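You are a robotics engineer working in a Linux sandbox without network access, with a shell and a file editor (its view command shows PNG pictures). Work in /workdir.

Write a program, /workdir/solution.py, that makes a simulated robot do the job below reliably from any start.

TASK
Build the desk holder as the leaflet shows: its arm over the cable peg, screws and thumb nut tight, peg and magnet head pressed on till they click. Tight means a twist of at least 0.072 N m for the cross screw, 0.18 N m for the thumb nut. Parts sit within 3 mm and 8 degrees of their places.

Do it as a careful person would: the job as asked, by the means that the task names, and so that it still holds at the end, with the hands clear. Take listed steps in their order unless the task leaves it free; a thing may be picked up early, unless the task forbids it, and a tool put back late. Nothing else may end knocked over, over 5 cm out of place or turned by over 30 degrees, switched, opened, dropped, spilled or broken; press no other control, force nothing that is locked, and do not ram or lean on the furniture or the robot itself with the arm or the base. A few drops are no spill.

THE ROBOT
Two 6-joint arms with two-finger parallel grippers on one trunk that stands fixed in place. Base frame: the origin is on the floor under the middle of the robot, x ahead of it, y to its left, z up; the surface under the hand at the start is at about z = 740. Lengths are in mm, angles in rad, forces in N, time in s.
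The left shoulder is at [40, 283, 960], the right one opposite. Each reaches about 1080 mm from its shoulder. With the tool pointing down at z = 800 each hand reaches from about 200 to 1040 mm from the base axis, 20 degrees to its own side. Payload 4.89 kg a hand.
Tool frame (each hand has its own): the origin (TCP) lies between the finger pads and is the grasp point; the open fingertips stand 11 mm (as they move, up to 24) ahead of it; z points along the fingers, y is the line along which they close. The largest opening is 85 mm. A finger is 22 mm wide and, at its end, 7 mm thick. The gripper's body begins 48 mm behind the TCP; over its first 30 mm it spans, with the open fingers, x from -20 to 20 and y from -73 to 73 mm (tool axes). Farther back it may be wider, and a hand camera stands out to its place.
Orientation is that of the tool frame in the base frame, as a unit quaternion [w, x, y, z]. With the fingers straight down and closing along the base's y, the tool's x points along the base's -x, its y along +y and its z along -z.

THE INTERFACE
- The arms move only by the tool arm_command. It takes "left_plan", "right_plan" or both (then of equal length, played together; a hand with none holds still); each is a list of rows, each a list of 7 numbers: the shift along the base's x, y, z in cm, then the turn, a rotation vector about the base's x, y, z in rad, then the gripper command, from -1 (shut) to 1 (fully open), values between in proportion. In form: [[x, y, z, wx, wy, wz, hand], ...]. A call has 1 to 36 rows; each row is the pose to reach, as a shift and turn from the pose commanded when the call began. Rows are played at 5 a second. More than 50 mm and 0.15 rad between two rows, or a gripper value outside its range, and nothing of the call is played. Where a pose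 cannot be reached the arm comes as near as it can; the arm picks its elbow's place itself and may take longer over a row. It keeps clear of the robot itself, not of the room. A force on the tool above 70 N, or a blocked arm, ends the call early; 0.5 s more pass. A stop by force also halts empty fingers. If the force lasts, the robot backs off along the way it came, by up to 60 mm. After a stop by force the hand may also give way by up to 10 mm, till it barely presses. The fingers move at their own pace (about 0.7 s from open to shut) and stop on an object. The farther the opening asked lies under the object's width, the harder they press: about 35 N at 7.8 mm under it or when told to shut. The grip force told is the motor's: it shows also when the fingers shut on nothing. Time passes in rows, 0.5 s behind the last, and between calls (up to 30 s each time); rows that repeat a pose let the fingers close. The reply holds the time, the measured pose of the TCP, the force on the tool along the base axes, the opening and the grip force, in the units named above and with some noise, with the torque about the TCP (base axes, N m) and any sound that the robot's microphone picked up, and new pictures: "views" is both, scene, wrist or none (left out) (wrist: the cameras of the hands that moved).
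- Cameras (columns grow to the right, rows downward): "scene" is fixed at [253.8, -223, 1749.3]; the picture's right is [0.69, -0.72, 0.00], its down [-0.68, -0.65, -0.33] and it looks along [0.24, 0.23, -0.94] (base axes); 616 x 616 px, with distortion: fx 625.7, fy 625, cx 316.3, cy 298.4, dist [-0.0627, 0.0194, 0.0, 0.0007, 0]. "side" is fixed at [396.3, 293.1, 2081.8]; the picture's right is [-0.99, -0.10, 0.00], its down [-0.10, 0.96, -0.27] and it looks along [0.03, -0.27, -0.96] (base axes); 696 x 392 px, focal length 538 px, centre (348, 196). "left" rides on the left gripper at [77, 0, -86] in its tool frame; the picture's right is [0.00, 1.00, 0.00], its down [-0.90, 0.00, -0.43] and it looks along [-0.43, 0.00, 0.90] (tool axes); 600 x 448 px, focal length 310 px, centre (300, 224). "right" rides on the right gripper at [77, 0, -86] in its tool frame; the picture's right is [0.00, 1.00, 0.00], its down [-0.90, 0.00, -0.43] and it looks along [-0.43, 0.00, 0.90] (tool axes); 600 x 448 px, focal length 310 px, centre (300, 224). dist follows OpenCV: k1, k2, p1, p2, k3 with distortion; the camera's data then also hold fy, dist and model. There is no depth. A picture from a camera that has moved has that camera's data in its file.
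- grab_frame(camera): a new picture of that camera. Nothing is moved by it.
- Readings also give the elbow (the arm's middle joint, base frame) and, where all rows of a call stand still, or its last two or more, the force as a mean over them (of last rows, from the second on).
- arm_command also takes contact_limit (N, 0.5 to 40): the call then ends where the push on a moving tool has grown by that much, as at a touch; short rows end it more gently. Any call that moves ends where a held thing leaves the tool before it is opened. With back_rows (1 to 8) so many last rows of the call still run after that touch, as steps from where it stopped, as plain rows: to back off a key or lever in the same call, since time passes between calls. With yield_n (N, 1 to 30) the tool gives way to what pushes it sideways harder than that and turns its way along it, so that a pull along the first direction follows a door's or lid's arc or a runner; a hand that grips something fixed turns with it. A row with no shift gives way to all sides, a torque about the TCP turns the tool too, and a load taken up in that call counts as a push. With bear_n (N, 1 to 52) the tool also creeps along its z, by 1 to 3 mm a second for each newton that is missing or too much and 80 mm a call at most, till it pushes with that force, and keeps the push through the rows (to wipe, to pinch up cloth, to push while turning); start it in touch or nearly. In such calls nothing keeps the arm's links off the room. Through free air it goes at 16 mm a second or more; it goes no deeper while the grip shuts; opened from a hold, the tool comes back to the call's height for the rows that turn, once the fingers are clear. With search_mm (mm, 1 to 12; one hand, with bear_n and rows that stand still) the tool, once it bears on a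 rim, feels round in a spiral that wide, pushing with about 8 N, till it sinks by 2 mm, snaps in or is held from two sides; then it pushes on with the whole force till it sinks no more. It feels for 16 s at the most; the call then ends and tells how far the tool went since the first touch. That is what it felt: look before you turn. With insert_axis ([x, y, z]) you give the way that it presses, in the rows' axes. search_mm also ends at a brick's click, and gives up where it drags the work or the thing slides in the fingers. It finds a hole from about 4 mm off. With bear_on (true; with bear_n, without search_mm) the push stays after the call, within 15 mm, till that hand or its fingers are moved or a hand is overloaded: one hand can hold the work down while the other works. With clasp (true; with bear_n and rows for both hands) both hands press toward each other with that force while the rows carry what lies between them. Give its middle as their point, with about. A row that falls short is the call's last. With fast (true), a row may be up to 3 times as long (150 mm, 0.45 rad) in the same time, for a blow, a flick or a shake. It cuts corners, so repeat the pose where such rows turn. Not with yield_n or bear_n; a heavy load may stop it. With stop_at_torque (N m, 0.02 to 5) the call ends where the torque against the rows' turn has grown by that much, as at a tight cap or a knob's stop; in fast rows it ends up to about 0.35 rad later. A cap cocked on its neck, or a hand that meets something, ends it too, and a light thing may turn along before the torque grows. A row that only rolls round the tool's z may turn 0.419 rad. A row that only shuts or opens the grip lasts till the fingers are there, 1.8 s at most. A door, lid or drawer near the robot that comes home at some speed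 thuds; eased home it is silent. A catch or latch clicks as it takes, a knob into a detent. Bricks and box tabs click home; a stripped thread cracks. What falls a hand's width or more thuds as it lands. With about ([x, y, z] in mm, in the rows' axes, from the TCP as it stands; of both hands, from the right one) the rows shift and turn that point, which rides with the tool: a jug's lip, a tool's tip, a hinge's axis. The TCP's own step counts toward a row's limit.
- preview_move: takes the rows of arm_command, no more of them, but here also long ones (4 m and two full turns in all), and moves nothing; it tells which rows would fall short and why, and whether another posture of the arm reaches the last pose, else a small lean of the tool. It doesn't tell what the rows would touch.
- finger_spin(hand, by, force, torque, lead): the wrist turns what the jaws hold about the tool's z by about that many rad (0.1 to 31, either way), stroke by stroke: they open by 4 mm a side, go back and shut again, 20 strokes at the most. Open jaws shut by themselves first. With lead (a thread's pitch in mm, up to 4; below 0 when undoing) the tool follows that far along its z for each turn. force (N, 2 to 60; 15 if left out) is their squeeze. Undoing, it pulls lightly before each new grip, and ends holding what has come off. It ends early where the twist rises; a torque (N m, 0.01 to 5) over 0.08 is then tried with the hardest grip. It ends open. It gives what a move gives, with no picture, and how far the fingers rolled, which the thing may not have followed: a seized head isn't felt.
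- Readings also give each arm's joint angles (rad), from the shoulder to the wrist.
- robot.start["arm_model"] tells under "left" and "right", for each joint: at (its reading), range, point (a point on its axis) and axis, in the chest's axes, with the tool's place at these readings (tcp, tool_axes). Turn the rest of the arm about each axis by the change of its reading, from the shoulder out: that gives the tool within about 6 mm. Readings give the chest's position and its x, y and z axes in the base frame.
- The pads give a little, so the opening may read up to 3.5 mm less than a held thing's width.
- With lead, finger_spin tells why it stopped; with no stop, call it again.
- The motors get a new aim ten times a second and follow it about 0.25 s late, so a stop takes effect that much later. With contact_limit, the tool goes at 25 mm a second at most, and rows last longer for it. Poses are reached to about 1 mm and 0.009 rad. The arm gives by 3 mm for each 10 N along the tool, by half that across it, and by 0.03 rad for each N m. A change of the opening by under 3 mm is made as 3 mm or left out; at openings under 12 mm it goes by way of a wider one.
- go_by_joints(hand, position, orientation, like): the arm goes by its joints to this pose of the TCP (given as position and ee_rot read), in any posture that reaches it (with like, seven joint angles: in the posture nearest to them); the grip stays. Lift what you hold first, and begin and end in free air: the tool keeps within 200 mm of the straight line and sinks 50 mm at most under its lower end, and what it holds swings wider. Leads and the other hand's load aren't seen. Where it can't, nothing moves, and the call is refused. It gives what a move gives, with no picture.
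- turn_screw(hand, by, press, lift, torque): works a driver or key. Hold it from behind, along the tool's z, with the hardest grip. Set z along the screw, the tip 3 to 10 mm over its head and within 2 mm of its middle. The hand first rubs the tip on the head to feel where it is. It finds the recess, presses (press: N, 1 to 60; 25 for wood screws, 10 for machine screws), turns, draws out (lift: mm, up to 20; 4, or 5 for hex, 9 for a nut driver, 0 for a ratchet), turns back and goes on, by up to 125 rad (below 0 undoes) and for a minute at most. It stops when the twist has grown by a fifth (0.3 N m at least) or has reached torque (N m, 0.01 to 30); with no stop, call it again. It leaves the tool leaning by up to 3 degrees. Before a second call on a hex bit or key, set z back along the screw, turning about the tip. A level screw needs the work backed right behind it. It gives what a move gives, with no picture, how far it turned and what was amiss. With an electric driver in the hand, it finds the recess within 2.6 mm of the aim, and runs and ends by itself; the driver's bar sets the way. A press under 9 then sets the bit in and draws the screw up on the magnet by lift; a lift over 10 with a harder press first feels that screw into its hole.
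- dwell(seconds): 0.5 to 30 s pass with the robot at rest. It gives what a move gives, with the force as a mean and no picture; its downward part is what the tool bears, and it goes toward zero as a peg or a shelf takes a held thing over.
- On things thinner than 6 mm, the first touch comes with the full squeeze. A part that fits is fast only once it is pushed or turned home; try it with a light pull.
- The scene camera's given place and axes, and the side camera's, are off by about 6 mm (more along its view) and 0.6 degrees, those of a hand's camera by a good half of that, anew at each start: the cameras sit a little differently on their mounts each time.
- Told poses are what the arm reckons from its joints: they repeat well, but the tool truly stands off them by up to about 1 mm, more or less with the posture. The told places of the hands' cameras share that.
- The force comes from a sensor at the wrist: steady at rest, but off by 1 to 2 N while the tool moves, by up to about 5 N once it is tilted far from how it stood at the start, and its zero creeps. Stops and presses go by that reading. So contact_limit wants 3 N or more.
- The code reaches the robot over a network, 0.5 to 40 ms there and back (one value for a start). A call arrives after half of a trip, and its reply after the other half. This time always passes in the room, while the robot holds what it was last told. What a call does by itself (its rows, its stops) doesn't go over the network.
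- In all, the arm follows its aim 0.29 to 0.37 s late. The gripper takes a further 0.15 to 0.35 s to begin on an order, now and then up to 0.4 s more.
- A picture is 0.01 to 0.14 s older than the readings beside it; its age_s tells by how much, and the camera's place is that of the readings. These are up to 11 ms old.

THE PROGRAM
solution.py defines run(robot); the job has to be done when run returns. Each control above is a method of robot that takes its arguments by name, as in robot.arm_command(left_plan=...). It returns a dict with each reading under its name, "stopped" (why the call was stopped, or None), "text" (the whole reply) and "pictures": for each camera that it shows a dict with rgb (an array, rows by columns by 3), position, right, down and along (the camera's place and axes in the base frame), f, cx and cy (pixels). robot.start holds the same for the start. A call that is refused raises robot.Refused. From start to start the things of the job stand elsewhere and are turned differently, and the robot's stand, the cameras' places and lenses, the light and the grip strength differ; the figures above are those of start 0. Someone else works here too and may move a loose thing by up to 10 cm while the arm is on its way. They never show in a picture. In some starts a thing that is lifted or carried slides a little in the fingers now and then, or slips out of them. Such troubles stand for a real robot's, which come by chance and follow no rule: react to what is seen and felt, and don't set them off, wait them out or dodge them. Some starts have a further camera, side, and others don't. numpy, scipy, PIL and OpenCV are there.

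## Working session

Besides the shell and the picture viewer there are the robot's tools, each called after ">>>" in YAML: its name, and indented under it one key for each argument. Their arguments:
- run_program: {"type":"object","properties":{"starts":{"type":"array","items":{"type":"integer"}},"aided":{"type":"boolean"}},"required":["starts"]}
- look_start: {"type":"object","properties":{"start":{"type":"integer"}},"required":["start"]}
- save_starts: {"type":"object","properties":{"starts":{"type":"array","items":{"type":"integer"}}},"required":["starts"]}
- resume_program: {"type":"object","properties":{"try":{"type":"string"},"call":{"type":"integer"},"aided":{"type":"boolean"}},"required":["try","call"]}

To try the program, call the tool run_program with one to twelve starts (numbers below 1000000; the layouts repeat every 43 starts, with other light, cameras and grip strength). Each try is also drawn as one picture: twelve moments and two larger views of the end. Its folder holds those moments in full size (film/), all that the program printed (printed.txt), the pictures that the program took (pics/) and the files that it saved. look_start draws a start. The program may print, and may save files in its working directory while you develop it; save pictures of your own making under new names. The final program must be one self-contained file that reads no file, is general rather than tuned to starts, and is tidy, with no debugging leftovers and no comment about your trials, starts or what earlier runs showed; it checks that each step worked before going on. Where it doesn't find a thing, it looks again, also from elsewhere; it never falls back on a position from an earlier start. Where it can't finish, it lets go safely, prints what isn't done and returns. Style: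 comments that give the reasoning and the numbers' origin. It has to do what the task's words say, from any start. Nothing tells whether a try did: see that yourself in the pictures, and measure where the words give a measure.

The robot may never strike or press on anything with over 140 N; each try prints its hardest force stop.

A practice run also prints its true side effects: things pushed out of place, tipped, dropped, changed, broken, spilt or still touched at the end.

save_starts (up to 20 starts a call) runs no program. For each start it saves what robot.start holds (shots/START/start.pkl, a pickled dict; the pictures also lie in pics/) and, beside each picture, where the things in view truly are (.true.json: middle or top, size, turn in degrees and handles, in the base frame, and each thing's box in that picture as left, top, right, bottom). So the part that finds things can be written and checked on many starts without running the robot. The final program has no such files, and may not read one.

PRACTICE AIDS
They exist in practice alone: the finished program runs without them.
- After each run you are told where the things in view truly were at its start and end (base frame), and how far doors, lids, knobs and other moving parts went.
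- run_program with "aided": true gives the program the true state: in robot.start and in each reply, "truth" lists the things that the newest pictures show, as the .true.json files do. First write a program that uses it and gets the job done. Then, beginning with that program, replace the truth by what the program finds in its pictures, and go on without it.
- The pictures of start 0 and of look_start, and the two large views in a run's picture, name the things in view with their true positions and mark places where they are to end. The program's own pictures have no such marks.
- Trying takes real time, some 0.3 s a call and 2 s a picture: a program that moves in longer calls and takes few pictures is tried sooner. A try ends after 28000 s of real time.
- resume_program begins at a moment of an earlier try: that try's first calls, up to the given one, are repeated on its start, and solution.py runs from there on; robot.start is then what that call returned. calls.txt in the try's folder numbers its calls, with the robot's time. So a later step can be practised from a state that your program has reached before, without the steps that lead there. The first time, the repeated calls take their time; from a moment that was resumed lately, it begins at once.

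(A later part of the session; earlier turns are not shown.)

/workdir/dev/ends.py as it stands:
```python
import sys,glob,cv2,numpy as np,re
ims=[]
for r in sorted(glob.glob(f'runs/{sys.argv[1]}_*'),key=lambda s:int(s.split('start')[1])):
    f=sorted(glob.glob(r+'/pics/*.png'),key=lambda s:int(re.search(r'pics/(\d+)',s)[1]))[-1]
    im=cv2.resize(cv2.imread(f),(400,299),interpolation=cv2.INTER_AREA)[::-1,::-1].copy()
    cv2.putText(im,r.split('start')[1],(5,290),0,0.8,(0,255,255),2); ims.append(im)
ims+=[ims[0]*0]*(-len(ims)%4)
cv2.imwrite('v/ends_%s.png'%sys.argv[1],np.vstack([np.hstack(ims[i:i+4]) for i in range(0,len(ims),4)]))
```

>>> run_program:
  starts: [159,160,161,162,163,164,165,166,167,168,169,170]

```text
start 159: the program ran to its end; ended at 1575 s after 798 calls; force stops 0; side effects: none; picture: runs/057_start159/film.png
truly, at the start (base frame, mm): flanged column middle [464.0, 103.0, 815.0], turned 179.0 degrees; foot cover middle [357.0, 201.0, 759.0], turned -179.0 degrees; holder arm middle [560.0, -110.0, 773.0], turned -90.0 degrees; nylon washer middle [445.0, -110.0, 762.0], turned -90.0 degrees; cross screw middle [465.0, 190.0, 771.0], turned -90.0 degrees; cross screw middle [465.0, 140.0, 771.0], turned -90.0 degrees; thumb nut middle [490.0, -190.0, 759.0], turned -105.0 degrees; magnet head middle [407.0, -263.0, 761.0], turned 169.0 degrees; cable peg middle [352.0, -65.0, 764.0], turned 21.0 degrees; cross screwdriver middle [503.0, 279.0, 854.0], turned 81.0 degrees; red-sealed box middle [656.0, 483.0, 807.0], turned -90.0 degrees; blue-sealed box middle [714.0, 485.0, 807.0], turned -90.0 degrees; green-sealed box middle [598.0, 485.0, 807.0], turned -90.0 degrees; orange-sealed box middle [772.0, 483.0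, 807.0], turned -90.0 degrees; desk holder leaflet middle [821.0, 11.0, 873.0], turned -86.0 degrees; ribbed foam stand middle [685.0, 485.0, 757.0], turned -90.0 degrees
truly, at the end (base frame, mm): flanged column middle [550.0, 20.0, 824.0], turned 89.0 degrees; foot cover middle [550.0, 20.0, 768.0], turned 90.0 degrees; holder arm middle [525.0, 20.0, 879.0], turned -91.0 degrees; nylon washer middle [551.0, 19.0, 878.0], turned -92.0 degrees; thumb nut middle [550.0, 20.0, 887.0], turned -136.0 degrees; magnet head middle [498.0, 21.0, 892.0], turned 161.0 degrees; cable peg middle [497.0, 21.0, 766.0], turned 11.0 degrees; green-sealed box middle [598.0, 485.0, 807.0], turned -90.0 degrees; red-sealed box middle [656.0, 483.0, 807.0], turned -90.0 degrees; export carton back bottom flap middle [596.0, 735.0, 751.0], turned to 0.0 degrees (shut 90.0, open 0.0); export carton right bottom flap middle [600.0, 705.0, 744.0], turned to -0.0 degrees (shut 90.0, open 0.0); blue-sealed box middle [714.0, 485.0, 807.0], turned -90.0 degrees; cross screwdriver middle [505.0, 280.0, 854.0], turned 95.0 degrees
truly, parts that move: export carton back bottom flap turns from 90 (shut) to 0 (open) degrees: 0 at the start, 0 to 0 on the way, 0 at the end; export carton right bottom flap turns from 90 (shut) to 0 (open) degrees: -0 at the start, -0 to -0 on the way, -0 at the end
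Starting over with setting the first screw in: the screw is not on its seat
The screw holds 0.19 N m.
The screw holds 0.19 N m.
The thumb nut holds 0.31 N m.
The desk holder is built.

start 160: the program ran to its end; ended at 1580 s after 762 calls; force stops 0; side effects: none; picture: runs/057_start160/film.png
truly, at the start (base frame, mm): flanged column middle [459.0, -31.0, 815.0], turned -169.0 degrees; foot cover middle [440.0, 68.0, 759.0], turned 30.0 degrees; holder arm middle [610.0, -160.0, 773.0], turned -90.0 degrees; nylon washer middle [495.0, -160.0, 762.0], turned -90.0 degrees; cross screw middle [515.0, 140.0, 771.0], turned -90.0 degrees; cross screw middle [515.0, 90.0, 771.0], turned -90.0 degrees; thumb nut middle [681.0, -88.0, 759.0], turned -141.0 degrees; magnet head middle [443.0, -264.0, 761.0], turned 70.0 degrees; cable peg middle [555.0, 96.0, 764.0], turned -166.0 degrees; cross screwdriver middle [553.0, 228.0, 854.0], turned 81.0 degrees; weighted base middle [575.0, -30.0, 758.0], turned -90.0 degrees; desk holder pallet middle [535.0, -30.0, 781.0], turned -90.0 degrees; green-sealed box middle [648.0, 435.0, 807.0], turned -90.0 degrees; red-sealed box middle [706.0, 433.0, 807.0], turned -90.0 degrees; blue-sealed box middle [764.0, 435.0, 807.0], turned -90.0 degrees; ribbed foam stand middle [735.0, 435.0, 757.0], turned -90.0 degrees
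truly, at the end (base frame, mm): flanged column middle [600.0, -30.0, 824.0], turned -91.0 degrees; foot cover middle [600.0, -30.0, 768.0], turned 89.0 degrees; holder arm middle [575.0, -30.0, 879.0], turned -91.0 degrees; nylon washer middle [601.0, -31.0, 878.0], turned -92.0 degrees; cross screw middle [600.0, -59.0, 763.0], turned 1.0 degrees; cross screw middle [600.0, -1.0, 763.0], turned 120.0 degrees; thumb nut middle [600.0, -30.0, 887.0], turned 171.0 degrees; magnet head middle [548.0, -30.0, 892.0], turned 71.0 degrees; cable peg middle [547.0, -30.0, 767.0], turned -167.0 degrees; export carton back bottom flap middle [646.0, 685.0, 751.0], turned to 0.0 degrees (shut 90.0, open 0.0); green-sealed box middle [648.0, 435.0, 807.0], turned -90.0 degrees
truly, parts that move: export carton back bottom flap turns from 90 (shut) to 0 (open) degrees: 0 at the start, 0 to 0 on the way, 0 at the end; export carton right bottom flap turns from 90 (shut) to 0 (open) degrees: -0 at the start, -0 to -0 on the way, -0 at the end
The screw holds 0.19 N m.
The screw holds 0.20 N m.
The thumb nut holds 0.35 N m.
The desk holder is built.

start 161: the program ran to its end; ended at 1618 s after 757 calls; force stops 0; side effects: none; picture: runs/057_start161/film.png
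truly, at the start (base frame, mm): flanged column middle [279.0, -68.0, 815.0], turned 138.0 degrees; foot cover middle [300.0, 30.0, 759.0], turned 32.0 degrees; holder arm middle [460.0, -210.0, 773.0], turned -90.0 degrees; nylon washer middle [345.0, -210.0, 762.0], turned -90.0 degrees; cross screw middle [365.0, 90.0, 771.0], turned -90.0 degrees; cross screw middle [365.0, 40.0, 771.0], turned -90.0 degrees; thumb nut middle [250.0, -176.0, 759.0], turned -9.0 degrees; magnet head middle [251.0, -256.0, 761.0], turned -51.0 degrees; cable peg middle [387.0, -237.0, 764.0], turned 113.0 degrees; cross screwdriver middle [403.0, 178.0, 854.0], turned 81.0 degrees; desk holder leaflet middle [707.0, -70.0, 873.0], turned -82.0 degrees; weighted base middle [425.0, -80.0, 758.0], turned -90.0 degrees; desk holder pallet middle [385.0, -80.0, 781.0], turned -90.0 degrees; red-sealed box middle [556.0, 383.0, 807.0], turned -90.0 degrees; blue-sealed box middle [614.0, 385.0, 807.0], turned -90.0 degrees; green-sealed box middle [498.0, 385.0, 807.0], turned -90.0 degrees
truly, at the end (base frame, mm): flanged column middle [450.0, -80.0, 824.0], turned 89.0 degrees; foot cover middle [450.0, -80.0, 768.0], turned -90.0 degrees; holder arm middle [425.0, -79.0, 879.0], turned -92.0 degrees; nylon washer middle [450.0, -80.0, 878.0], turned -82.0 degrees; thumb nut middle [450.0, -80.0, 887.0], turned -30.0 degrees; magnet head middle [398.0, -78.0, 892.0], turned 26.0 degrees; cable peg middle [397.0, -80.0, 766.0], turned 113.0 degrees; export carton back bottom flap middle [496.0, 635.0, 751.0], turned to 0.0 degrees (shut 90.0, open 0.0); export carton back wall middle [610.0, 635.0, 751.0], turned to 178.0 degrees (shut 90.0, open 0.0); green-sealed box middle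 [498.0, 385.0, 807.0], turned -90.0 degrees; export carton front bottom flap middle [496.0, 785.0, 742.0], turned to 0.0 degrees (shut 90.0, open 0.0); export carton left bottom flap middle [500.0, 815.0, 748.0], turned to 0.0 degrees (shut 90.0, open 0.0); red-sealed box middle [556.0, 383.0, 807.0], turned -90.0 degrees; blue-sealed box middle [614.0, 385.0, 807.0], turned -90.0 degrees; export carton left wall middle [610.0, 815.0, 748.0], turned to 2.0 degrees (shut 90.0, open 0.0)
truly, parts that move: export carton back bottom flap turns from 90 (shut) to 0 (open) degrees: 0 at the start, 0 to 0 on the way, 0 at the end; export carton back wall turns from 90 (shut) to 0 (open) degrees: 178 at the start, 178 to 178 on the way, 178 at the end; export carton front bottom flap turns from 90 (shut) to 0 (open) degrees: 0 at the start, 0 to 0 on the way, 0 at the end; export carton left bottom flap turns from 90 (shut) to 0 (open) degrees: 0 at the start, 0 to 0 on the way, 0 at the end; export carton right bottom flap turns from 90 (shut) to 0 (open) degrees: -0 at the start, -0 to -0 on the way, -0 at the end; export carton left wall turns from 90 (shut) to 0 (open) degrees: 2 at the start, 2 to 2 on the way, 2 at the end
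The screw holds 0.22 N m.
The screw holds 0.18 N m.
The thumb nut holds 0.30 N m.
The desk holder is built.

start 162: the program ran to its end; ended at 1685 s after 783 calls; force stops 0; side effects: none; picture: runs/057_start162/film.png
truly, at the start (base frame, mm): flanged column middle [721.0, 94.0, 815.0], turned 149.0 degrees; foot cover middle [480.0, -80.0, 759.0], turned 107.0 degrees; holder arm middle [660.0, -160.0, 773.0], turned -90.0 degrees; nylon washer middle [545.0, -160.0, 762.0], turned -90.0 degrees; cross screw middle [565.0, 140.0, 771.0], turned -90.0 degrees; cross screw middle [565.0, 90.0, 771.0], turned -90.0 degrees; thumb nut middle [709.0, -91.0, 759.0], turned 135.0 degrees; magnet head middle [459.0, -244.0, 761.0], turned -142.0 degrees; cable peg middle [489.0, -9.0, 764.0], turned -165.0 degrees; cross screwdriver middle [603.0, 228.0, 854.0], turned 81.0 degrees; green-sealed box middle [698.0, 435.0, 807.0], turned -90.0 degrees; red-sealed box middle [756.0, 433.0, 807.0], turned -90.0 degrees; blue-sealed box middle [814.0, 435.0, 807.0], turned -90.0 degrees; orange-sealed box middle [872.0, 433.0, 807.0], turned -90.0 degrees; ribbed foam stand middle [785.0, 435.0, 757.0], turned -90.0 degrees; weighted base middle [625.0, -30.0, 758.0], turned -90.0 degrees
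truly, at the end (base frame, mm): flanged column middle [650.0, -30.0, 824.0], turned -90.0 degrees; foot cover middle [649.0, -29.0, 768.0], turned -90.0 degrees; holder arm middle [624.0, -30.0, 879.0], turned -91.0 degrees; nylon washer middle [650.0, -30.0, 878.0], turned -91.0 degrees; thumb nut middle [650.0, -30.0, 887.0], turned 88.0 degrees; magnet head middle [598.0, -29.0, 892.0], turned -129.0 degrees; cable peg middle [597.0, -30.0, 766.0], turned -165.0 degrees; export carton back bottom flap middle [696.0, 685.0, 751.0], turned to 0.0 degrees (shut 90.0, open 0.0); green-sealed box middle [698.0, 435.0, 807.0], turned -90.0 degrees
truly, parts that move: export carton back bottom flap turns from 90 (shut) to 0 (open) degrees: 0 at the start, 0 to 0 on the way, 0 at the end
The screw holds 0.18 N m.
The screw holds 0.19 N m.
The thumb nut holds 0.31 N m.
The desk holder is built.

start 163: the program ran to its end; ended at 1543 s after 751 calls; force stops 0; side effects: none; picture: runs/057_start163/film.png
truly, at the start (base frame, mm): flanged column middle [366.0, 112.0, 815.0], turned -131.0 degrees; foot cover middle [427.0, 205.0, 759.0], turned -180.0 degrees; holder arm middle [560.0, -160.0, 773.0], turned -90.0 degrees; nylon washer middle [445.0, -160.0, 762.0], turned -90.0 degrees; cross screw middle [465.0, 140.0, 771.0], turned -90.0 degrees; cross screw middle [465.0, 90.0, 771.0], turned -90.0 degrees; thumb nut middle [573.0, -325.0, 759.0], turned -102.0 degrees; magnet head middle [434.0, -271.0, 761.0], turned -94.0 degrees; cable peg middle [482.0, -180.0, 764.0], turned -85.0 degrees; cross screwdriver middle [503.0, 229.0, 854.0], turned 81.0 degrees; weighted base middle [525.0, -30.0, 758.0], turned -90.0 degrees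; desk holder pallet middle [485.0, -30.0, 781.0], turned -90.0 degrees; green-sealed box middle [598.0, 435.0, 807.0], turned -90.0 degrees; red-sealed box middle [656.0, 433.0, 807.0], turned -90.0 degrees; desk holder leaflet middle [818.0, -10.0, 873.0], turned -85.0 degrees; blue-sealed box middle [714.0, 435.0, 807.0], turned -90.0 degrees
truly, at the end (base frame, mm): flanged column middle [550.0, -30.0, 824.0], turned -91.0 degrees; foot cover middle [550.0, -30.0, 768.0], turned -91.0 degrees; holder arm middle [525.0, -29.0, 879.0], turned -91.0 degrees; nylon washer middle [550.0, -30.0, 878.0], turned -94.0 degrees; thumb nut middle [550.0, -30.0, 887.0], turned -145.0 degrees; magnet head middle [498.0, -29.0, 892.0], turned -95.0 degrees; cable peg middle [497.0, -29.0, 766.0], turned -87.0 degrees; export carton back bottom flap middle [596.0, 685.0, 751.0], turned to 0.0 degrees (shut 90.0, open 0.0); green-sealed box middle [598.0, 435.0, 807.0], turned -90.0 degrees; export carton right bottom flap middle [600.0, 655.0, 744.0], turned to -0.0 degrees (shut 90.0, open 0.0); red-sealed box middle [656.0, 433.0, 807.0], turned -90.0 degrees
truly, parts that move: export carton back bottom flap turns from 90 (shut) to 0 (open) degrees: 0 at the start, 0 to 0 on the way, 0 at the end; export carton right bottom flap turns from 90 (shut) to 0 (open) degrees: -0 at the start, -0 to -0 on the way, -0 at the end
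The screw holds 0.19 N m.
The screw holds 0.19 N m.
The thumb nut holds 0.31 N m.
The desk holder is built.

start 164: the program ran to its end; ended at 1649 s after 790 calls; force stops 0; side effects: none; picture: runs/057_start164/film.png
truly, at the start (base frame, mm): flanged column middle [546.0, 254.0, 815.0], turned 95.0 degrees; foot cover middle [303.0, 195.0, 759.0], turned -118.0 degrees; holder arm middle [510.0, -60.0, 773.0], turned -90.0 degrees; nylon washer middle [395.0, -60.0, 762.0], turned -90.0 degrees; cross screw middle [415.0, 240.0, 771.0], turned -90.0 degrees; cross screw middle [415.0, 190.0, 771.0], turned -90.0 degrees; thumb nut middle [362.0, 94.0, 759.0], turned -9.0 degrees; magnet head middle [460.0, -140.0, 761.0], turned 103.0 degrees; cable peg middle [253.0, 99.0, 750.0], turned 90.0 degrees; cross screwdriver middle [453.0, 328.0, 854.0], turned 81.0 degrees; weighted base middle [475.0, 70.0, 758.0], turned -90.0 degrees; green-sealed box middle [548.0, 535.0, 807.0], turned -90.0 degrees; desk holder leaflet middle [726.0, 128.0, 873.0], turned -91.0 degrees; red-sealed box middle [606.0, 533.0, 807.0], turned -90.0 degrees; desk holder pallet middle [435.0, 70.0, 781.0], turned -90.0 degrees; blue-sealed box middle [664.0, 535.0, 807.0], turned -90.0 degrees
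truly, at the end (base frame, mm): flanged column middle [500.0, 70.0, 824.0], turned 90.0 degrees; foot cover middle [500.0, 70.0, 768.0], turned -90.0 degrees; holder arm middle [475.0, 70.0, 879.0], turned -91.0 degrees; nylon washer middle [500.0, 69.0, 878.0], turned -91.0 degrees; thumb nut middle [500.0, 70.0, 887.0], turned -53.0 degrees; magnet head middle [448.0, 71.0, 892.0], turned 99.0 degrees; cable peg middle [447.0, 70.0, 766.0], turned -74.0 degrees; green-sealed box middle [548.0, 535.0, 807.0], turned -90.0 degrees; red-sealed box middle [606.0, 533.0, 807.0], turned -90.0 degrees; blue-sealed box middle [664.0, 535.0, 807.0], turned -90.0 degrees; export carton right bottom flap middle [550.0, 755.0, 744.0], turned to -0.0 degrees (shut 90.0, open 0.0); cross screwdriver middle [454.0, 328.0, 854.0], turned 95.0 degrees; export carton back bottom flap middle [546.0, 785.0, 751.0], turned to 0.0 degrees (shut 90.0, open 0.0); ribbed foam stand middle [635.0, 535.0, 757.0], turned -90.0 degrees; orange-sealed box middle [722.0, 533.0, 807.0], turned -90.0 degrees; export carton back wall middle [660.0, 785.0, 751.0], turned to 178.0 degrees (shut 90.0, open 0.0)
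truly, parts that move: export carton right bottom flap turns from 90 (shut) to 0 (open) degrees: -0 at the start, -0 to -0 on the way, -0 at the end; export carton back bottom flap turns from 90 (shut) to 0 (open) degrees: 0 at the start, 0 to 0 on the way, 0 at the end; export carton back wall turns from 90 (shut) to 0 (open) degrees: 178 at the start, 178 to 178 on the way, 178 at the end
The screw holds 0.18 N m.
The screw holds 0.22 N m.
The thumb nut holds 0.32 N m.
The desk holder is built.

start 165: the program ran to its end; ended at 1652 s after 828 calls; force stops 0; side effects: none; picture: runs/057_start165/film.png
truly, at the start (base frame, mm): flanged column middle [325.0, 229.0, 815.0], turned -84.0 degrees; foot cover middle [247.0, 350.0, 759.0], turned 12.0 degrees; holder arm middle [460.0, -10.0, 773.0], turned -90.0 degrees; nylon washer middle [345.0, -10.0, 762.0], turned -90.0 degrees; cross screw middle [365.0, 290.0, 771.0], turned -90.0 degrees; cross screw middle [365.0, 240.0, 771.0], turned -90.0 degrees; thumb nut middle [552.0, 120.0, 753.0], turned -96.0 degrees; magnet head middle [541.0, -149.0, 761.0], turned 18.0 degrees; cable peg middle [302.0, -82.0, 764.0], turned -169.0 degrees; cross screwdriver middle [403.0, 378.0, 854.0], turned 81.0 degrees; desk holder leaflet middle [708.0, 95.0, 873.0], turned -86.0 degrees; green-sealed box middle [498.0, 585.0, 807.0], turned -90.0 degrees; red-sealed box middle [556.0, 583.0, 807.0], turned -90.0 degrees; blue-sealed box middle [614.0, 585.0, 807.0], turned -90.0 degrees; orange-sealed box middle [672.0, 583.0, 807.0], turned -90.0 degrees; ribbed foam stand middle [585.0, 585.0, 757.0], turned -90.0 degrees
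truly, at the end (base frame, mm): flanged column middle [450.0, 120.0, 824.0], turned -91.0 degrees; foot cover middle [450.0, 120.0, 768.0], turned -91.0 degrees; holder arm middle [425.0, 120.0, 879.0], turned -91.0 degrees; nylon washer middle [450.0, 119.0, 878.0], turned -92.0 degrees; thumb nut middle [450.0, 120.0, 887.0], turned -68.0 degrees; magnet head middle [398.0, 121.0, 892.0], turned 18.0 degrees; cable peg middle [397.0, 120.0, 766.0], turned -173.0 degrees; green-sealed box middle [498.0, 585.0, 807.0], turned -90.0 degrees; red-sealed box middle [556.0, 583.0, 807.0], turned -90.0 degrees; blue-sealed box middle [614.0, 585.0, 807.0], turned -90.0 degrees; cross screwdriver middle [405.0, 377.0, 854.0], turned 99.0 degrees; orange-sealed box middle [672.0, 583.0, 807.0], turned -90.0 degrees; ribbed foam stand middle [585.0, 585.0, 757.0], turned -90.0 degrees; export carton right bottom flap middle [500.0, 805.0, 744.0], turned to -0.0 degrees (shut 90.0, open 0.0); export carton back bottom flap middle [496.0, 835.0, 751.0], turned to 0.0 degrees (shut 90.0, open 0.0); export carton back wall middle [610.0, 835.0, 751.0], turned to 178.0 degrees (shut 90.0, open 0.0)
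truly, parts that move: export carton right bottom flap turns from 90 (shut) to 0 (open) degrees: -0 at the start, -0 to -0 on the way, -0 at the end; export carton back bottom flap turns from 90 (shut) to 0 (open) degrees: 0 at the start, 0 to 0 on the way, 0 at the end; export carton back wall turns from 90 (shut) to 0 (open) degrees: 178 at the start, 178 to 178 on the way, 178 at the end
The screw holds 0.20 N m.
The screw holds 0.20 N m.
The thumb nut holds 0.31 N m.
The desk holder is built.

start 166: the program ran to its end; ended at 1614 s after 773 calls; force stops 0; side effects: none; picture: runs/057_start166/film.png
truly, at the start (base frame, mm): flanged column middle [391.0, -19.0, 815.0], turned 176.0 degrees; foot cover middle [281.0, 89.0, 759.0], turned -62.0 degrees; holder arm middle [510.0, -60.0, 773.0], turned -90.0 degrees; nylon washer middle [395.0, -60.0, 762.0], turned -90.0 degrees; cross screw middle [415.0, 240.0, 771.0], turned -90.0 degrees; cross screw middle [415.0, 190.0, 771.0], turned -90.0 degrees; thumb nut middle [291.0, 0.0, 759.0], turned 38.0 degrees; magnet head middle [410.0, -248.0, 757.0], turned 27.0 degrees; cable peg middle [289.0, 277.0, 764.0], turned 51.0 degrees; green-sealed box middle [548.0, 535.0, 807.0], turned -90.0 degrees; cross screwdriver middle [453.0, 328.0, 854.0], turned 81.0 degrees; red-sealed box middle [606.0, 533.0, 807.0], turned -90.0 degrees; blue-sealed box middle [664.0, 535.0, 807.0], turned -90.0 degrees; orange-sealed box middle [722.0, 533.0, 807.0], turned -90.0 degrees; ribbed foam stand middle [635.0, 535.0, 757.0], turned -90.0 degrees; weighted base middle [475.0, 70.0, 758.0], turned -90.0 degrees
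truly, at the end (base frame, mm): flanged column middle [500.0, 70.0, 824.0], turned 90.0 degrees; foot cover middle [500.0, 70.0, 768.0], turned -90.0 degrees; holder arm middle [475.0, 70.0, 879.0], turned -91.0 degrees; nylon washer middle [500.0, 69.0, 878.0], turned -91.0 degrees; thumb nut middle [500.0, 70.0, 887.0], turned -23.0 degrees; magnet head middle [448.0, 71.0, 892.0], turned 55.0 degrees; cable peg middle [447.0, 70.0, 766.0], turned 47.0 degrees; green-sealed box middle [548.0, 535.0, 807.0], turned -90.0 degrees; red-sealed box middle [606.0, 533.0, 807.0], turned -90.0 degrees; blue-sealed box middle [664.0, 535.0, 807.0], turned -90.0 degrees; export carton right bottom flap middle [550.0, 755.0, 744.0], turned to -0.0 degrees (shut 90.0, open 0.0); cross screwdriver middle [456.0, 327.0, 854.0], turned 108.0 degrees; export carton back bottom flap middle [546.0, 785.0, 751.0], turned to 0.0 degrees (shut 90.0, open 0.0); ribbed foam stand middle [635.0, 535.0, 757.0], turned -90.0 degrees; orange-sealed box middle [722.0, 533.0, 807.0], turned -90.0 degrees
truly, parts that move: export carton right bottom flap turns from 90 (shut) to 0 (open) degrees: -0 at the start, -0 to -0 on the way, -0 at the end; export carton back bottom flap turns from 90 (shut) to 0 (open) degrees: 0 at the start, 0 to 0 on the way, 0 at the end
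Starting over with setting the first screw in: the screw is not on its seat
The screw holds 0.21 N m.
The screw holds 0.21 N m.
The thumb nut holds 0.32 N m.
The desk holder is built.

start 167: the program ran to its end; ended at 1575 s after 749 calls; force stops 0; side effects: none; picture: runs/057_start167/film.png
truly, at the start (base frame, mm): flanged column middle [427.0, 25.0, 815.0], turned 60.0 degrees; foot cover middle [342.0, 169.0, 759.0], turned 29.0 degrees; holder arm middle [560.0, -110.0, 773.0], turned -90.0 degrees; nylon washer middle [445.0, -110.0, 762.0], turned -90.0 degrees; cross screw middle [465.0, 190.0, 771.0], turned -90.0 degrees; cross screw middle [465.0, 140.0, 771.0], turned -90.0 degrees; thumb nut middle [612.0, -47.0, 759.0], turned 136.0 degrees; magnet head middle [364.0, -95.0, 761.0], turned -87.0 degrees; cable peg middle [572.0, 200.0, 764.0], turned -79.0 degrees; red-sealed box middle [656.0, 483.0, 807.0], turned -90.0 degrees; green-sealed box middle [598.0, 485.0, 807.0], turned -90.0 degrees; blue-sealed box middle [714.0, 485.0, 807.0], turned -90.0 degrees; cross screwdriver middle [503.0, 278.0, 854.0], turned 81.0 degrees; orange-sealed box middle [772.0, 483.0, 807.0], turned -90.0 degrees; ribbed foam stand middle [685.0, 485.0, 757.0], turned -90.0 degrees; weighted base middle [525.0, 20.0, 758.0], turned -90.0 degrees
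truly, at the end (base frame, mm): flanged column middle [550.0, 20.0, 824.0], turned 89.0 degrees; foot cover middle [550.0, 20.0, 768.0], turned -91.0 degrees; holder arm middle [525.0, 20.0, 879.0], turned -91.0 degrees; nylon washer middle [550.0, 19.0, 878.0], turned -92.0 degrees; thumb nut middle [550.0, 20.0, 887.0], turned 35.0 degrees; magnet head middle [498.0, 21.0, 892.0], turned -133.0 degrees; cable peg middle [497.0, 20.0, 766.0], turned -140.0 degrees; green-sealed box middle [598.0, 485.0, 807.0], turned -90.0 degrees; red-sealed box middle [656.0, 483.0, 807.0], turned -90.0 degrees; export carton back bottom flap middle [596.0, 735.0, 751.0], turned to 0.0 degrees (shut 90.0, open 0.0); export carton right bottom flap middle [600.0, 705.0, 744.0], turned to -0.0 degrees (shut 90.0, open 0.0); blue-sealed box middle [714.0, 485.0, 807.0], turned -90.0 degrees; cross screwdriver middle [503.0, 279.0, 854.0], turned 84.0 degrees
truly, parts that move: export carton back bottom flap turns from 90 (shut) to 0 (open) degrees: 0 at the start, 0 to 0 on the way, 0 at the end; export carton right bottom flap turns from 90 (shut) to 0 (open) degrees: -0 at the start, -0 to -0 on the way, -0 at the end
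Starting over with setting the first screw in: the screw is not on its seat
The screw holds 0.21 N m.
The screw holds 0.20 N m.
The thumb nut holds 0.33 N m.
The desk holder is built.

start 168: the program ran to its end; ended at 1665 s after 837 calls; force stops 0; side effects: none; picture: runs/057_start168/film.png
truly, at the start (base frame, mm): flanged column middle [299.0, 321.0, 815.0], turned 141.0 degrees; foot cover middle [287.0, 87.0, 759.0], turned 106.0 degrees; holder arm middle [510.0, -60.0, 773.0], turned -90.0 degrees; nylon washer middle [395.0, -60.0, 762.0], turned -90.0 degrees; cross screw middle [415.0, 240.0, 771.0], turned -90.0 degrees; cross screw middle [415.0, 190.0, 771.0], turned -90.0 degrees; thumb nut middle [472.0, -156.0, 759.0], turned -56.0 degrees; magnet head middle [579.0, -207.0, 761.0], turned -28.0 degrees; cable peg middle [509.0, 189.0, 764.0], turned -52.0 degrees; red-sealed box middle [606.0, 533.0, 807.0], turned -90.0 degrees; green-sealed box middle [548.0, 535.0, 807.0], turned -90.0 degrees; blue-sealed box middle [664.0, 535.0, 807.0], turned -90.0 degrees; orange-sealed box middle [722.0, 533.0, 807.0], turned -90.0 degrees; cross screwdriver middle [453.0, 328.0, 854.0], turned 81.0 degrees; ribbed foam stand middle [635.0, 535.0, 757.0], turned -90.0 degrees; weighted base middle [475.0, 70.0, 758.0], turned -90.0 degrees
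truly, at the end (base frame, mm): flanged column middle [500.0, 70.0, 824.0], turned 89.0 degrees; foot cover middle [500.0, 69.0, 768.0], turned 89.0 degrees; holder arm middle [475.0, 70.0, 879.0], turned -91.0 degrees; nylon washer middle [500.0, 70.0, 878.0], turned -94.0 degrees; thumb nut middle [500.0, 70.0, 887.0], turned -119.0 degrees; magnet head middle [448.0, 71.0, 892.0], turned -28.0 degrees; cable peg middle [447.0, 70.0, 766.0], turned -53.0 degrees; green-sealed box middle [548.0, 535.0, 807.0], turned -90.0 degrees; red-sealed box middle [606.0, 533.0, 807.0], turned -90.0 degrees; blue-sealed box middle [664.0, 535.0, 807.0], turned -90.0 degrees; export carton right bottom flap middle [550.0, 755.0, 744.0], turned to -0.0 degrees (shut 90.0, open 0.0); cross screwdriver middle [455.0, 326.0, 854.0], turned 93.0 degrees; export carton back bottom flap middle [546.0, 785.0, 751.0], turned to 0.0 degrees (shut 90.0, open 0.0); ribbed foam stand middle [635.0, 535.0, 757.0], turned -90.0 degrees; orange-sealed box middle [722.0, 533.0, 807.0], turned -90.0 degrees; export carton right wall middle [660.0, 755.0, 744.0], turned to 2.0 degrees (shut 90.0, open 0.0)
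truly, parts that move: export carton right bottom flap turns from 90 (shut) to 0 (open) degrees: -0 at the start, -0 to -0 on the way, -0 at the end; export carton back bottom flap turns from 90 (shut) to 0 (open) degrees: 0 at the start, 0 to 0 on the way, 0 at the end; export carton right wall turns from 90 (shut) to 0 (open) degrees: 2 at the start, 2 to 2 on the way, 2 at the end
The screw holds 0.19 N m.
The screw holds 0.19 N m.
The thumb nut holds 0.32 N m.
The desk holder is built.

start 169: the program ran to its end; ended at 1635 s after 784 calls; force stops 0; side effects: none; picture: runs/057_start169/film.png
truly, at the start (base frame, mm): flanged column middle [499.0, 184.0, 815.0], turned -169.0 degrees; foot cover middle [313.0, 311.0, 759.0], turned 81.0 degrees; holder arm middle [460.0, -60.0, 773.0], turned -90.0 degrees; nylon washer middle [345.0, -60.0, 762.0], turned -90.0 degrees; cross screw middle [365.0, 240.0, 771.0], turned -90.0 degrees; cross screw middle [365.0, 190.0, 771.0], turned -90.0 degrees; thumb nut middle [524.0, 91.0, 759.0], turned -32.0 degrees; magnet head middle [401.0, -230.0, 761.0], turned -31.0 degrees; cable peg middle [306.0, 102.0, 764.0], turned -116.0 degrees; blue-sealed box middle [614.0, 535.0, 807.0], turned -90.0 degrees; red-sealed box middle [556.0, 533.0, 807.0], turned -90.0 degrees; orange-sealed box middle [672.0, 533.0, 807.0], turned -90.0 degrees; green-sealed box middle [498.0, 535.0, 807.0], turned -90.0 degrees; ribbed foam stand middle [585.0, 535.0, 757.0], turned -90.0 degrees; desk holder leaflet middle [682.0, 175.0, 873.0], turned -84.0 degrees; weighted base middle [425.0, 70.0, 758.0], turned -90.0 degrees
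truly, at the end (base frame, mm): flanged column middle [450.0, 70.0, 824.0], turned 89.0 degrees; foot cover middle [450.0, 70.0, 768.0], turned 90.0 degrees; holder arm middle [425.0, 70.0, 879.0], turned -91.0 degrees; nylon washer middle [450.0, 69.0, 878.0], turned -94.0 degrees; thumb nut middle [450.0, 70.0, 887.0], turned -113.0 degrees; magnet head middle [398.0, 71.0, 892.0], turned -37.0 degrees; cable peg middle [397.0, 70.0, 766.0], turned -119.0 degrees; green-sealed box middle [498.0, 535.0, 807.0], turned -90.0 degrees; red-sealed box middle [556.0, 533.0, 807.0], turned -90.0 degrees; blue-sealed box middle [614.0, 535.0, 807.0], turned -90.0 degrees; export carton right bottom flap middle [500.0, 755.0, 744.0], turned to -0.0 degrees (shut 90.0, open 0.0); orange-sealed box middle [672.0, 533.0, 807.0], turned -90.0 degrees; export carton back bottom flap middle [496.0, 785.0, 751.0], turned to 0.0 degrees (shut 90.0, open 0.0); ribbed foam stand middle [585.0, 535.0, 757.0], turned -90.0 degrees; cross screwdriver middle [406.0, 330.0, 854.0], turned 119.0 degrees; export carton back wall middle [610.0, 785.0, 751.0], turned to 178.0 degrees (shut 90.0, open 0.0)
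truly, parts that move: export carton right bottom flap turns from 90 (shut) to 0 (open) degrees: -0 at the start, -0 to -0 on the way, -0 at the end; export carton back bottom flap turns from 90 (shut) to 0 (open) degrees: 0 at the start, 0 to 0 on the way, 0 at the end; export carton back wall turns from 90 (shut) to 0 (open) degrees: 178 at the start, 178 to 178 on the way, 178 at the end
The screw holds 0.18 N m.
The screw holds 0.21 N m.
The thumb nut holds 0.25 N m.
The desk holder is built.

start 170: the program ran to its end; ended at 1680 s after 817 calls; force stops 0; side effects: none; picture: runs/057_start170/film.png
truly, at the start (base frame, mm): flanged column middle [519.0, 244.0, 815.0], turned -121.0 degrees; foot cover middle [270.0, -61.0, 759.0], turned 163.0 degrees; holder arm middle [460.0, -60.0, 773.0], turned -90.0 degrees; nylon washer middle [345.0, -60.0, 762.0], turned -90.0 degrees; cross screw middle [365.0, 240.0, 771.0], turned -90.0 degrees; cross screw middle [365.0, 190.0, 771.0], turned -90.0 degrees; thumb nut middle [516.0, 72.0, 759.0], turned -48.0 degrees; magnet head middle [403.0, -136.0, 761.0], turned 16.0 degrees; cable peg middle [278.0, -148.0, 764.0], turned 53.0 degrees; cross screwdriver middle [403.0, 328.0, 854.0], turned 81.0 degrees; red-sealed box middle [556.0, 533.0, 807.0], turned -90.0 degrees; green-sealed box middle [498.0, 535.0, 807.0], turned -90.0 degrees; blue-sealed box middle [614.0, 535.0, 807.0], turned -90.0 degrees; orange-sealed box middle [672.0, 533.0, 807.0], turned -90.0 degrees; ribbed foam stand middle [585.0, 535.0, 757.0], turned -90.0 degrees; desk holder leaflet middle [682.0, 174.0, 873.0], turned -93.0 degrees
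truly, at the end (base frame, mm): flanged column middle [450.0, 70.0, 824.0], turned -91.0 degrees; foot cover middle [450.0, 71.0, 768.0], turned -90.0 degrees; holder arm middle [425.0, 71.0, 879.0], turned -92.0 degrees; nylon washer middle [450.0, 70.0, 878.0], turned -95.0 degrees; cross screw middle [450.0, 41.0, 763.0], turned 28.0 degrees; thumb nut middle [450.0, 70.0, 887.0], turned -68.0 degrees; magnet head middle [398.0, 72.0, 892.0], turned 7.0 degrees; cable peg middle [397.0, 70.0, 766.0], turned 53.0 degrees; green-sealed box middle [498.0, 535.0, 807.0], turned -90.0 degrees; red-sealed box middle [556.0, 533.0, 807.0], turned -90.0 degrees; blue-sealed box middle [614.0, 535.0, 807.0], turned -90.0 degrees; orange-sealed box middle [672.0, 533.0, 807.0], turned -90.0 degrees; export carton back bottom flap middle [496.0, 785.0, 751.0], turned to 0.0 degrees (shut 90.0, open 0.0); ribbed foam stand middle [585.0, 535.0, 757.0], turned -90.0 degrees; cross screwdriver middle [404.0, 329.0, 854.0], turned 95.0 degrees; export carton back wall middle [610.0, 785.0, 751.0], turned to 178.0 degrees (shut 90.0, open 0.0)
truly, parts that move: export carton right bottom flap turns from 90 (shut) to 0 (open) degrees: -0 at the start, -0 to -0 on the way, -0 at the end; export carton back bottom flap turns from 90 (shut) to 0 (open) degrees: 0 at the start, 0 to 0 on the way, 0 at the end; export carton back wall turns from 90 (shut) to 0 (open) degrees: 178 at the start, 178 to 178 on the way, 178 at the end
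The screw holds 0.21 N m.
The screw holds 0.19 N m.
The thumb nut holds 0.26 N m.
The desk holder is built.
```

```bash
cd /workdir && cmp solution.py dev/clean_057.py && echo same && python3 -m py_compile solution.py && echo compiles && python3 dev/ends.py 057; ls -la v/ends_057.png; wc -l solution.py
```

```text
same
compiles
-rw-r--r-- 1 agent agent 2150612 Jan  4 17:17 v/ends_057.png
2067 solution.py
```

```bash
cd /workdir && ls; ls -d */ | head -30; grep -n -i -E "open\(|pickle|truth|imwrite|np\.save|start [0-9]+|trial|earlier run" solution.py | head
```

```text
__pycache__
build.sh
dev
lg
mont.py
pics
runs
shots
solution.py
src
start0
tab.py
v
__pycache__/
dev/
pics/
runs/
shots/
src/
start0/
v/
```

View /workdir/v/ends_057.png

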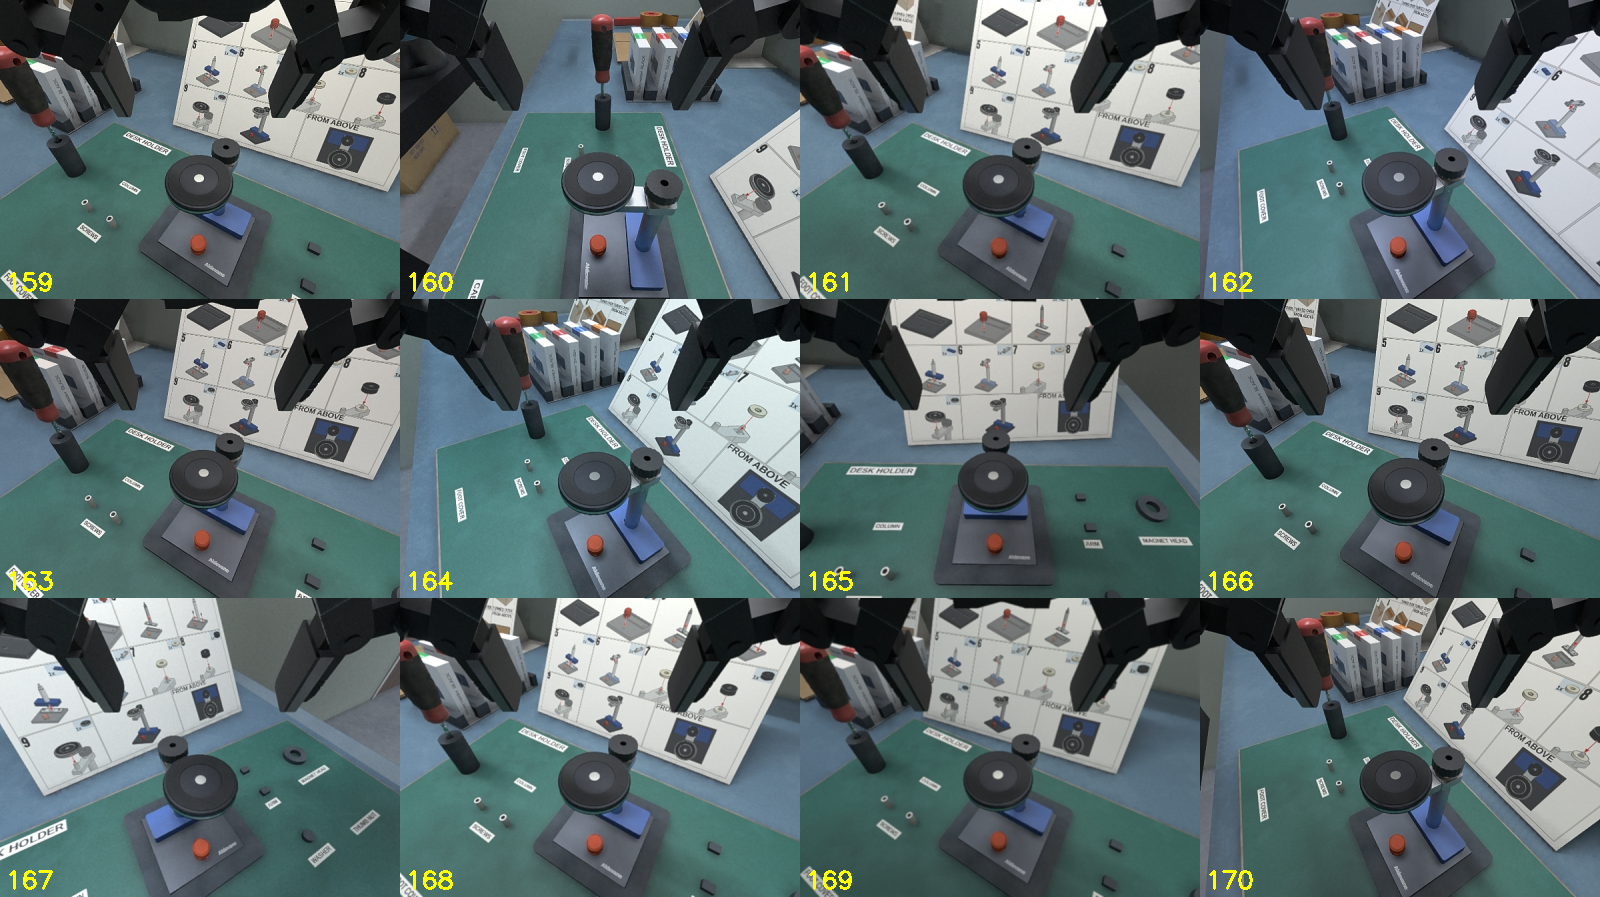

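```bash
cd /workdir; ls src dev; ls runs | tail -8; cat build.sh
```

```text
dev:
base.py
cal.py
cal11.npy
clean_038.py
clean_045.py
clean_053.py
clean_057.py
cyc.py
drops.py
e1.py
e2.py
e3.py
e3h.py
e4.py
e5.py
ed.py
ends.py
finds.py
frees.py
geo.py
heights.py
holds.py
inj.py
insp.py
lib.py
log.py
mc.py
mcs.py
meas.py
prev.py
reg.py
regcmp.py
slide.py
stat2.py
turns.py
tw.py
why.py
x1.py
x2.py
x3.py
x4.py
x5.py
x6.py
x7.py
x8.py
x9.py
yaws.py

src:
a_geometry.py
b_things.py
c_vision.py
d_hand.py
e_bench.py
f_job.py
057_start163
057_start164
057_start165
057_start166
057_start167
057_start168
057_start169
057_start170
#!/bin/sh
# ./build.sh  -> with logging ; ./build.sh final -> clean
cd /workdir
if [ "$1" = final ]; then cat src/*.py > solution.py; else cat src/*.py dev/log.py $1 > solution.py; fi
python3 -c "import runpy; runpy.run_path('solution.py')" ; rm -f log.txt; wc -l solution.py
```

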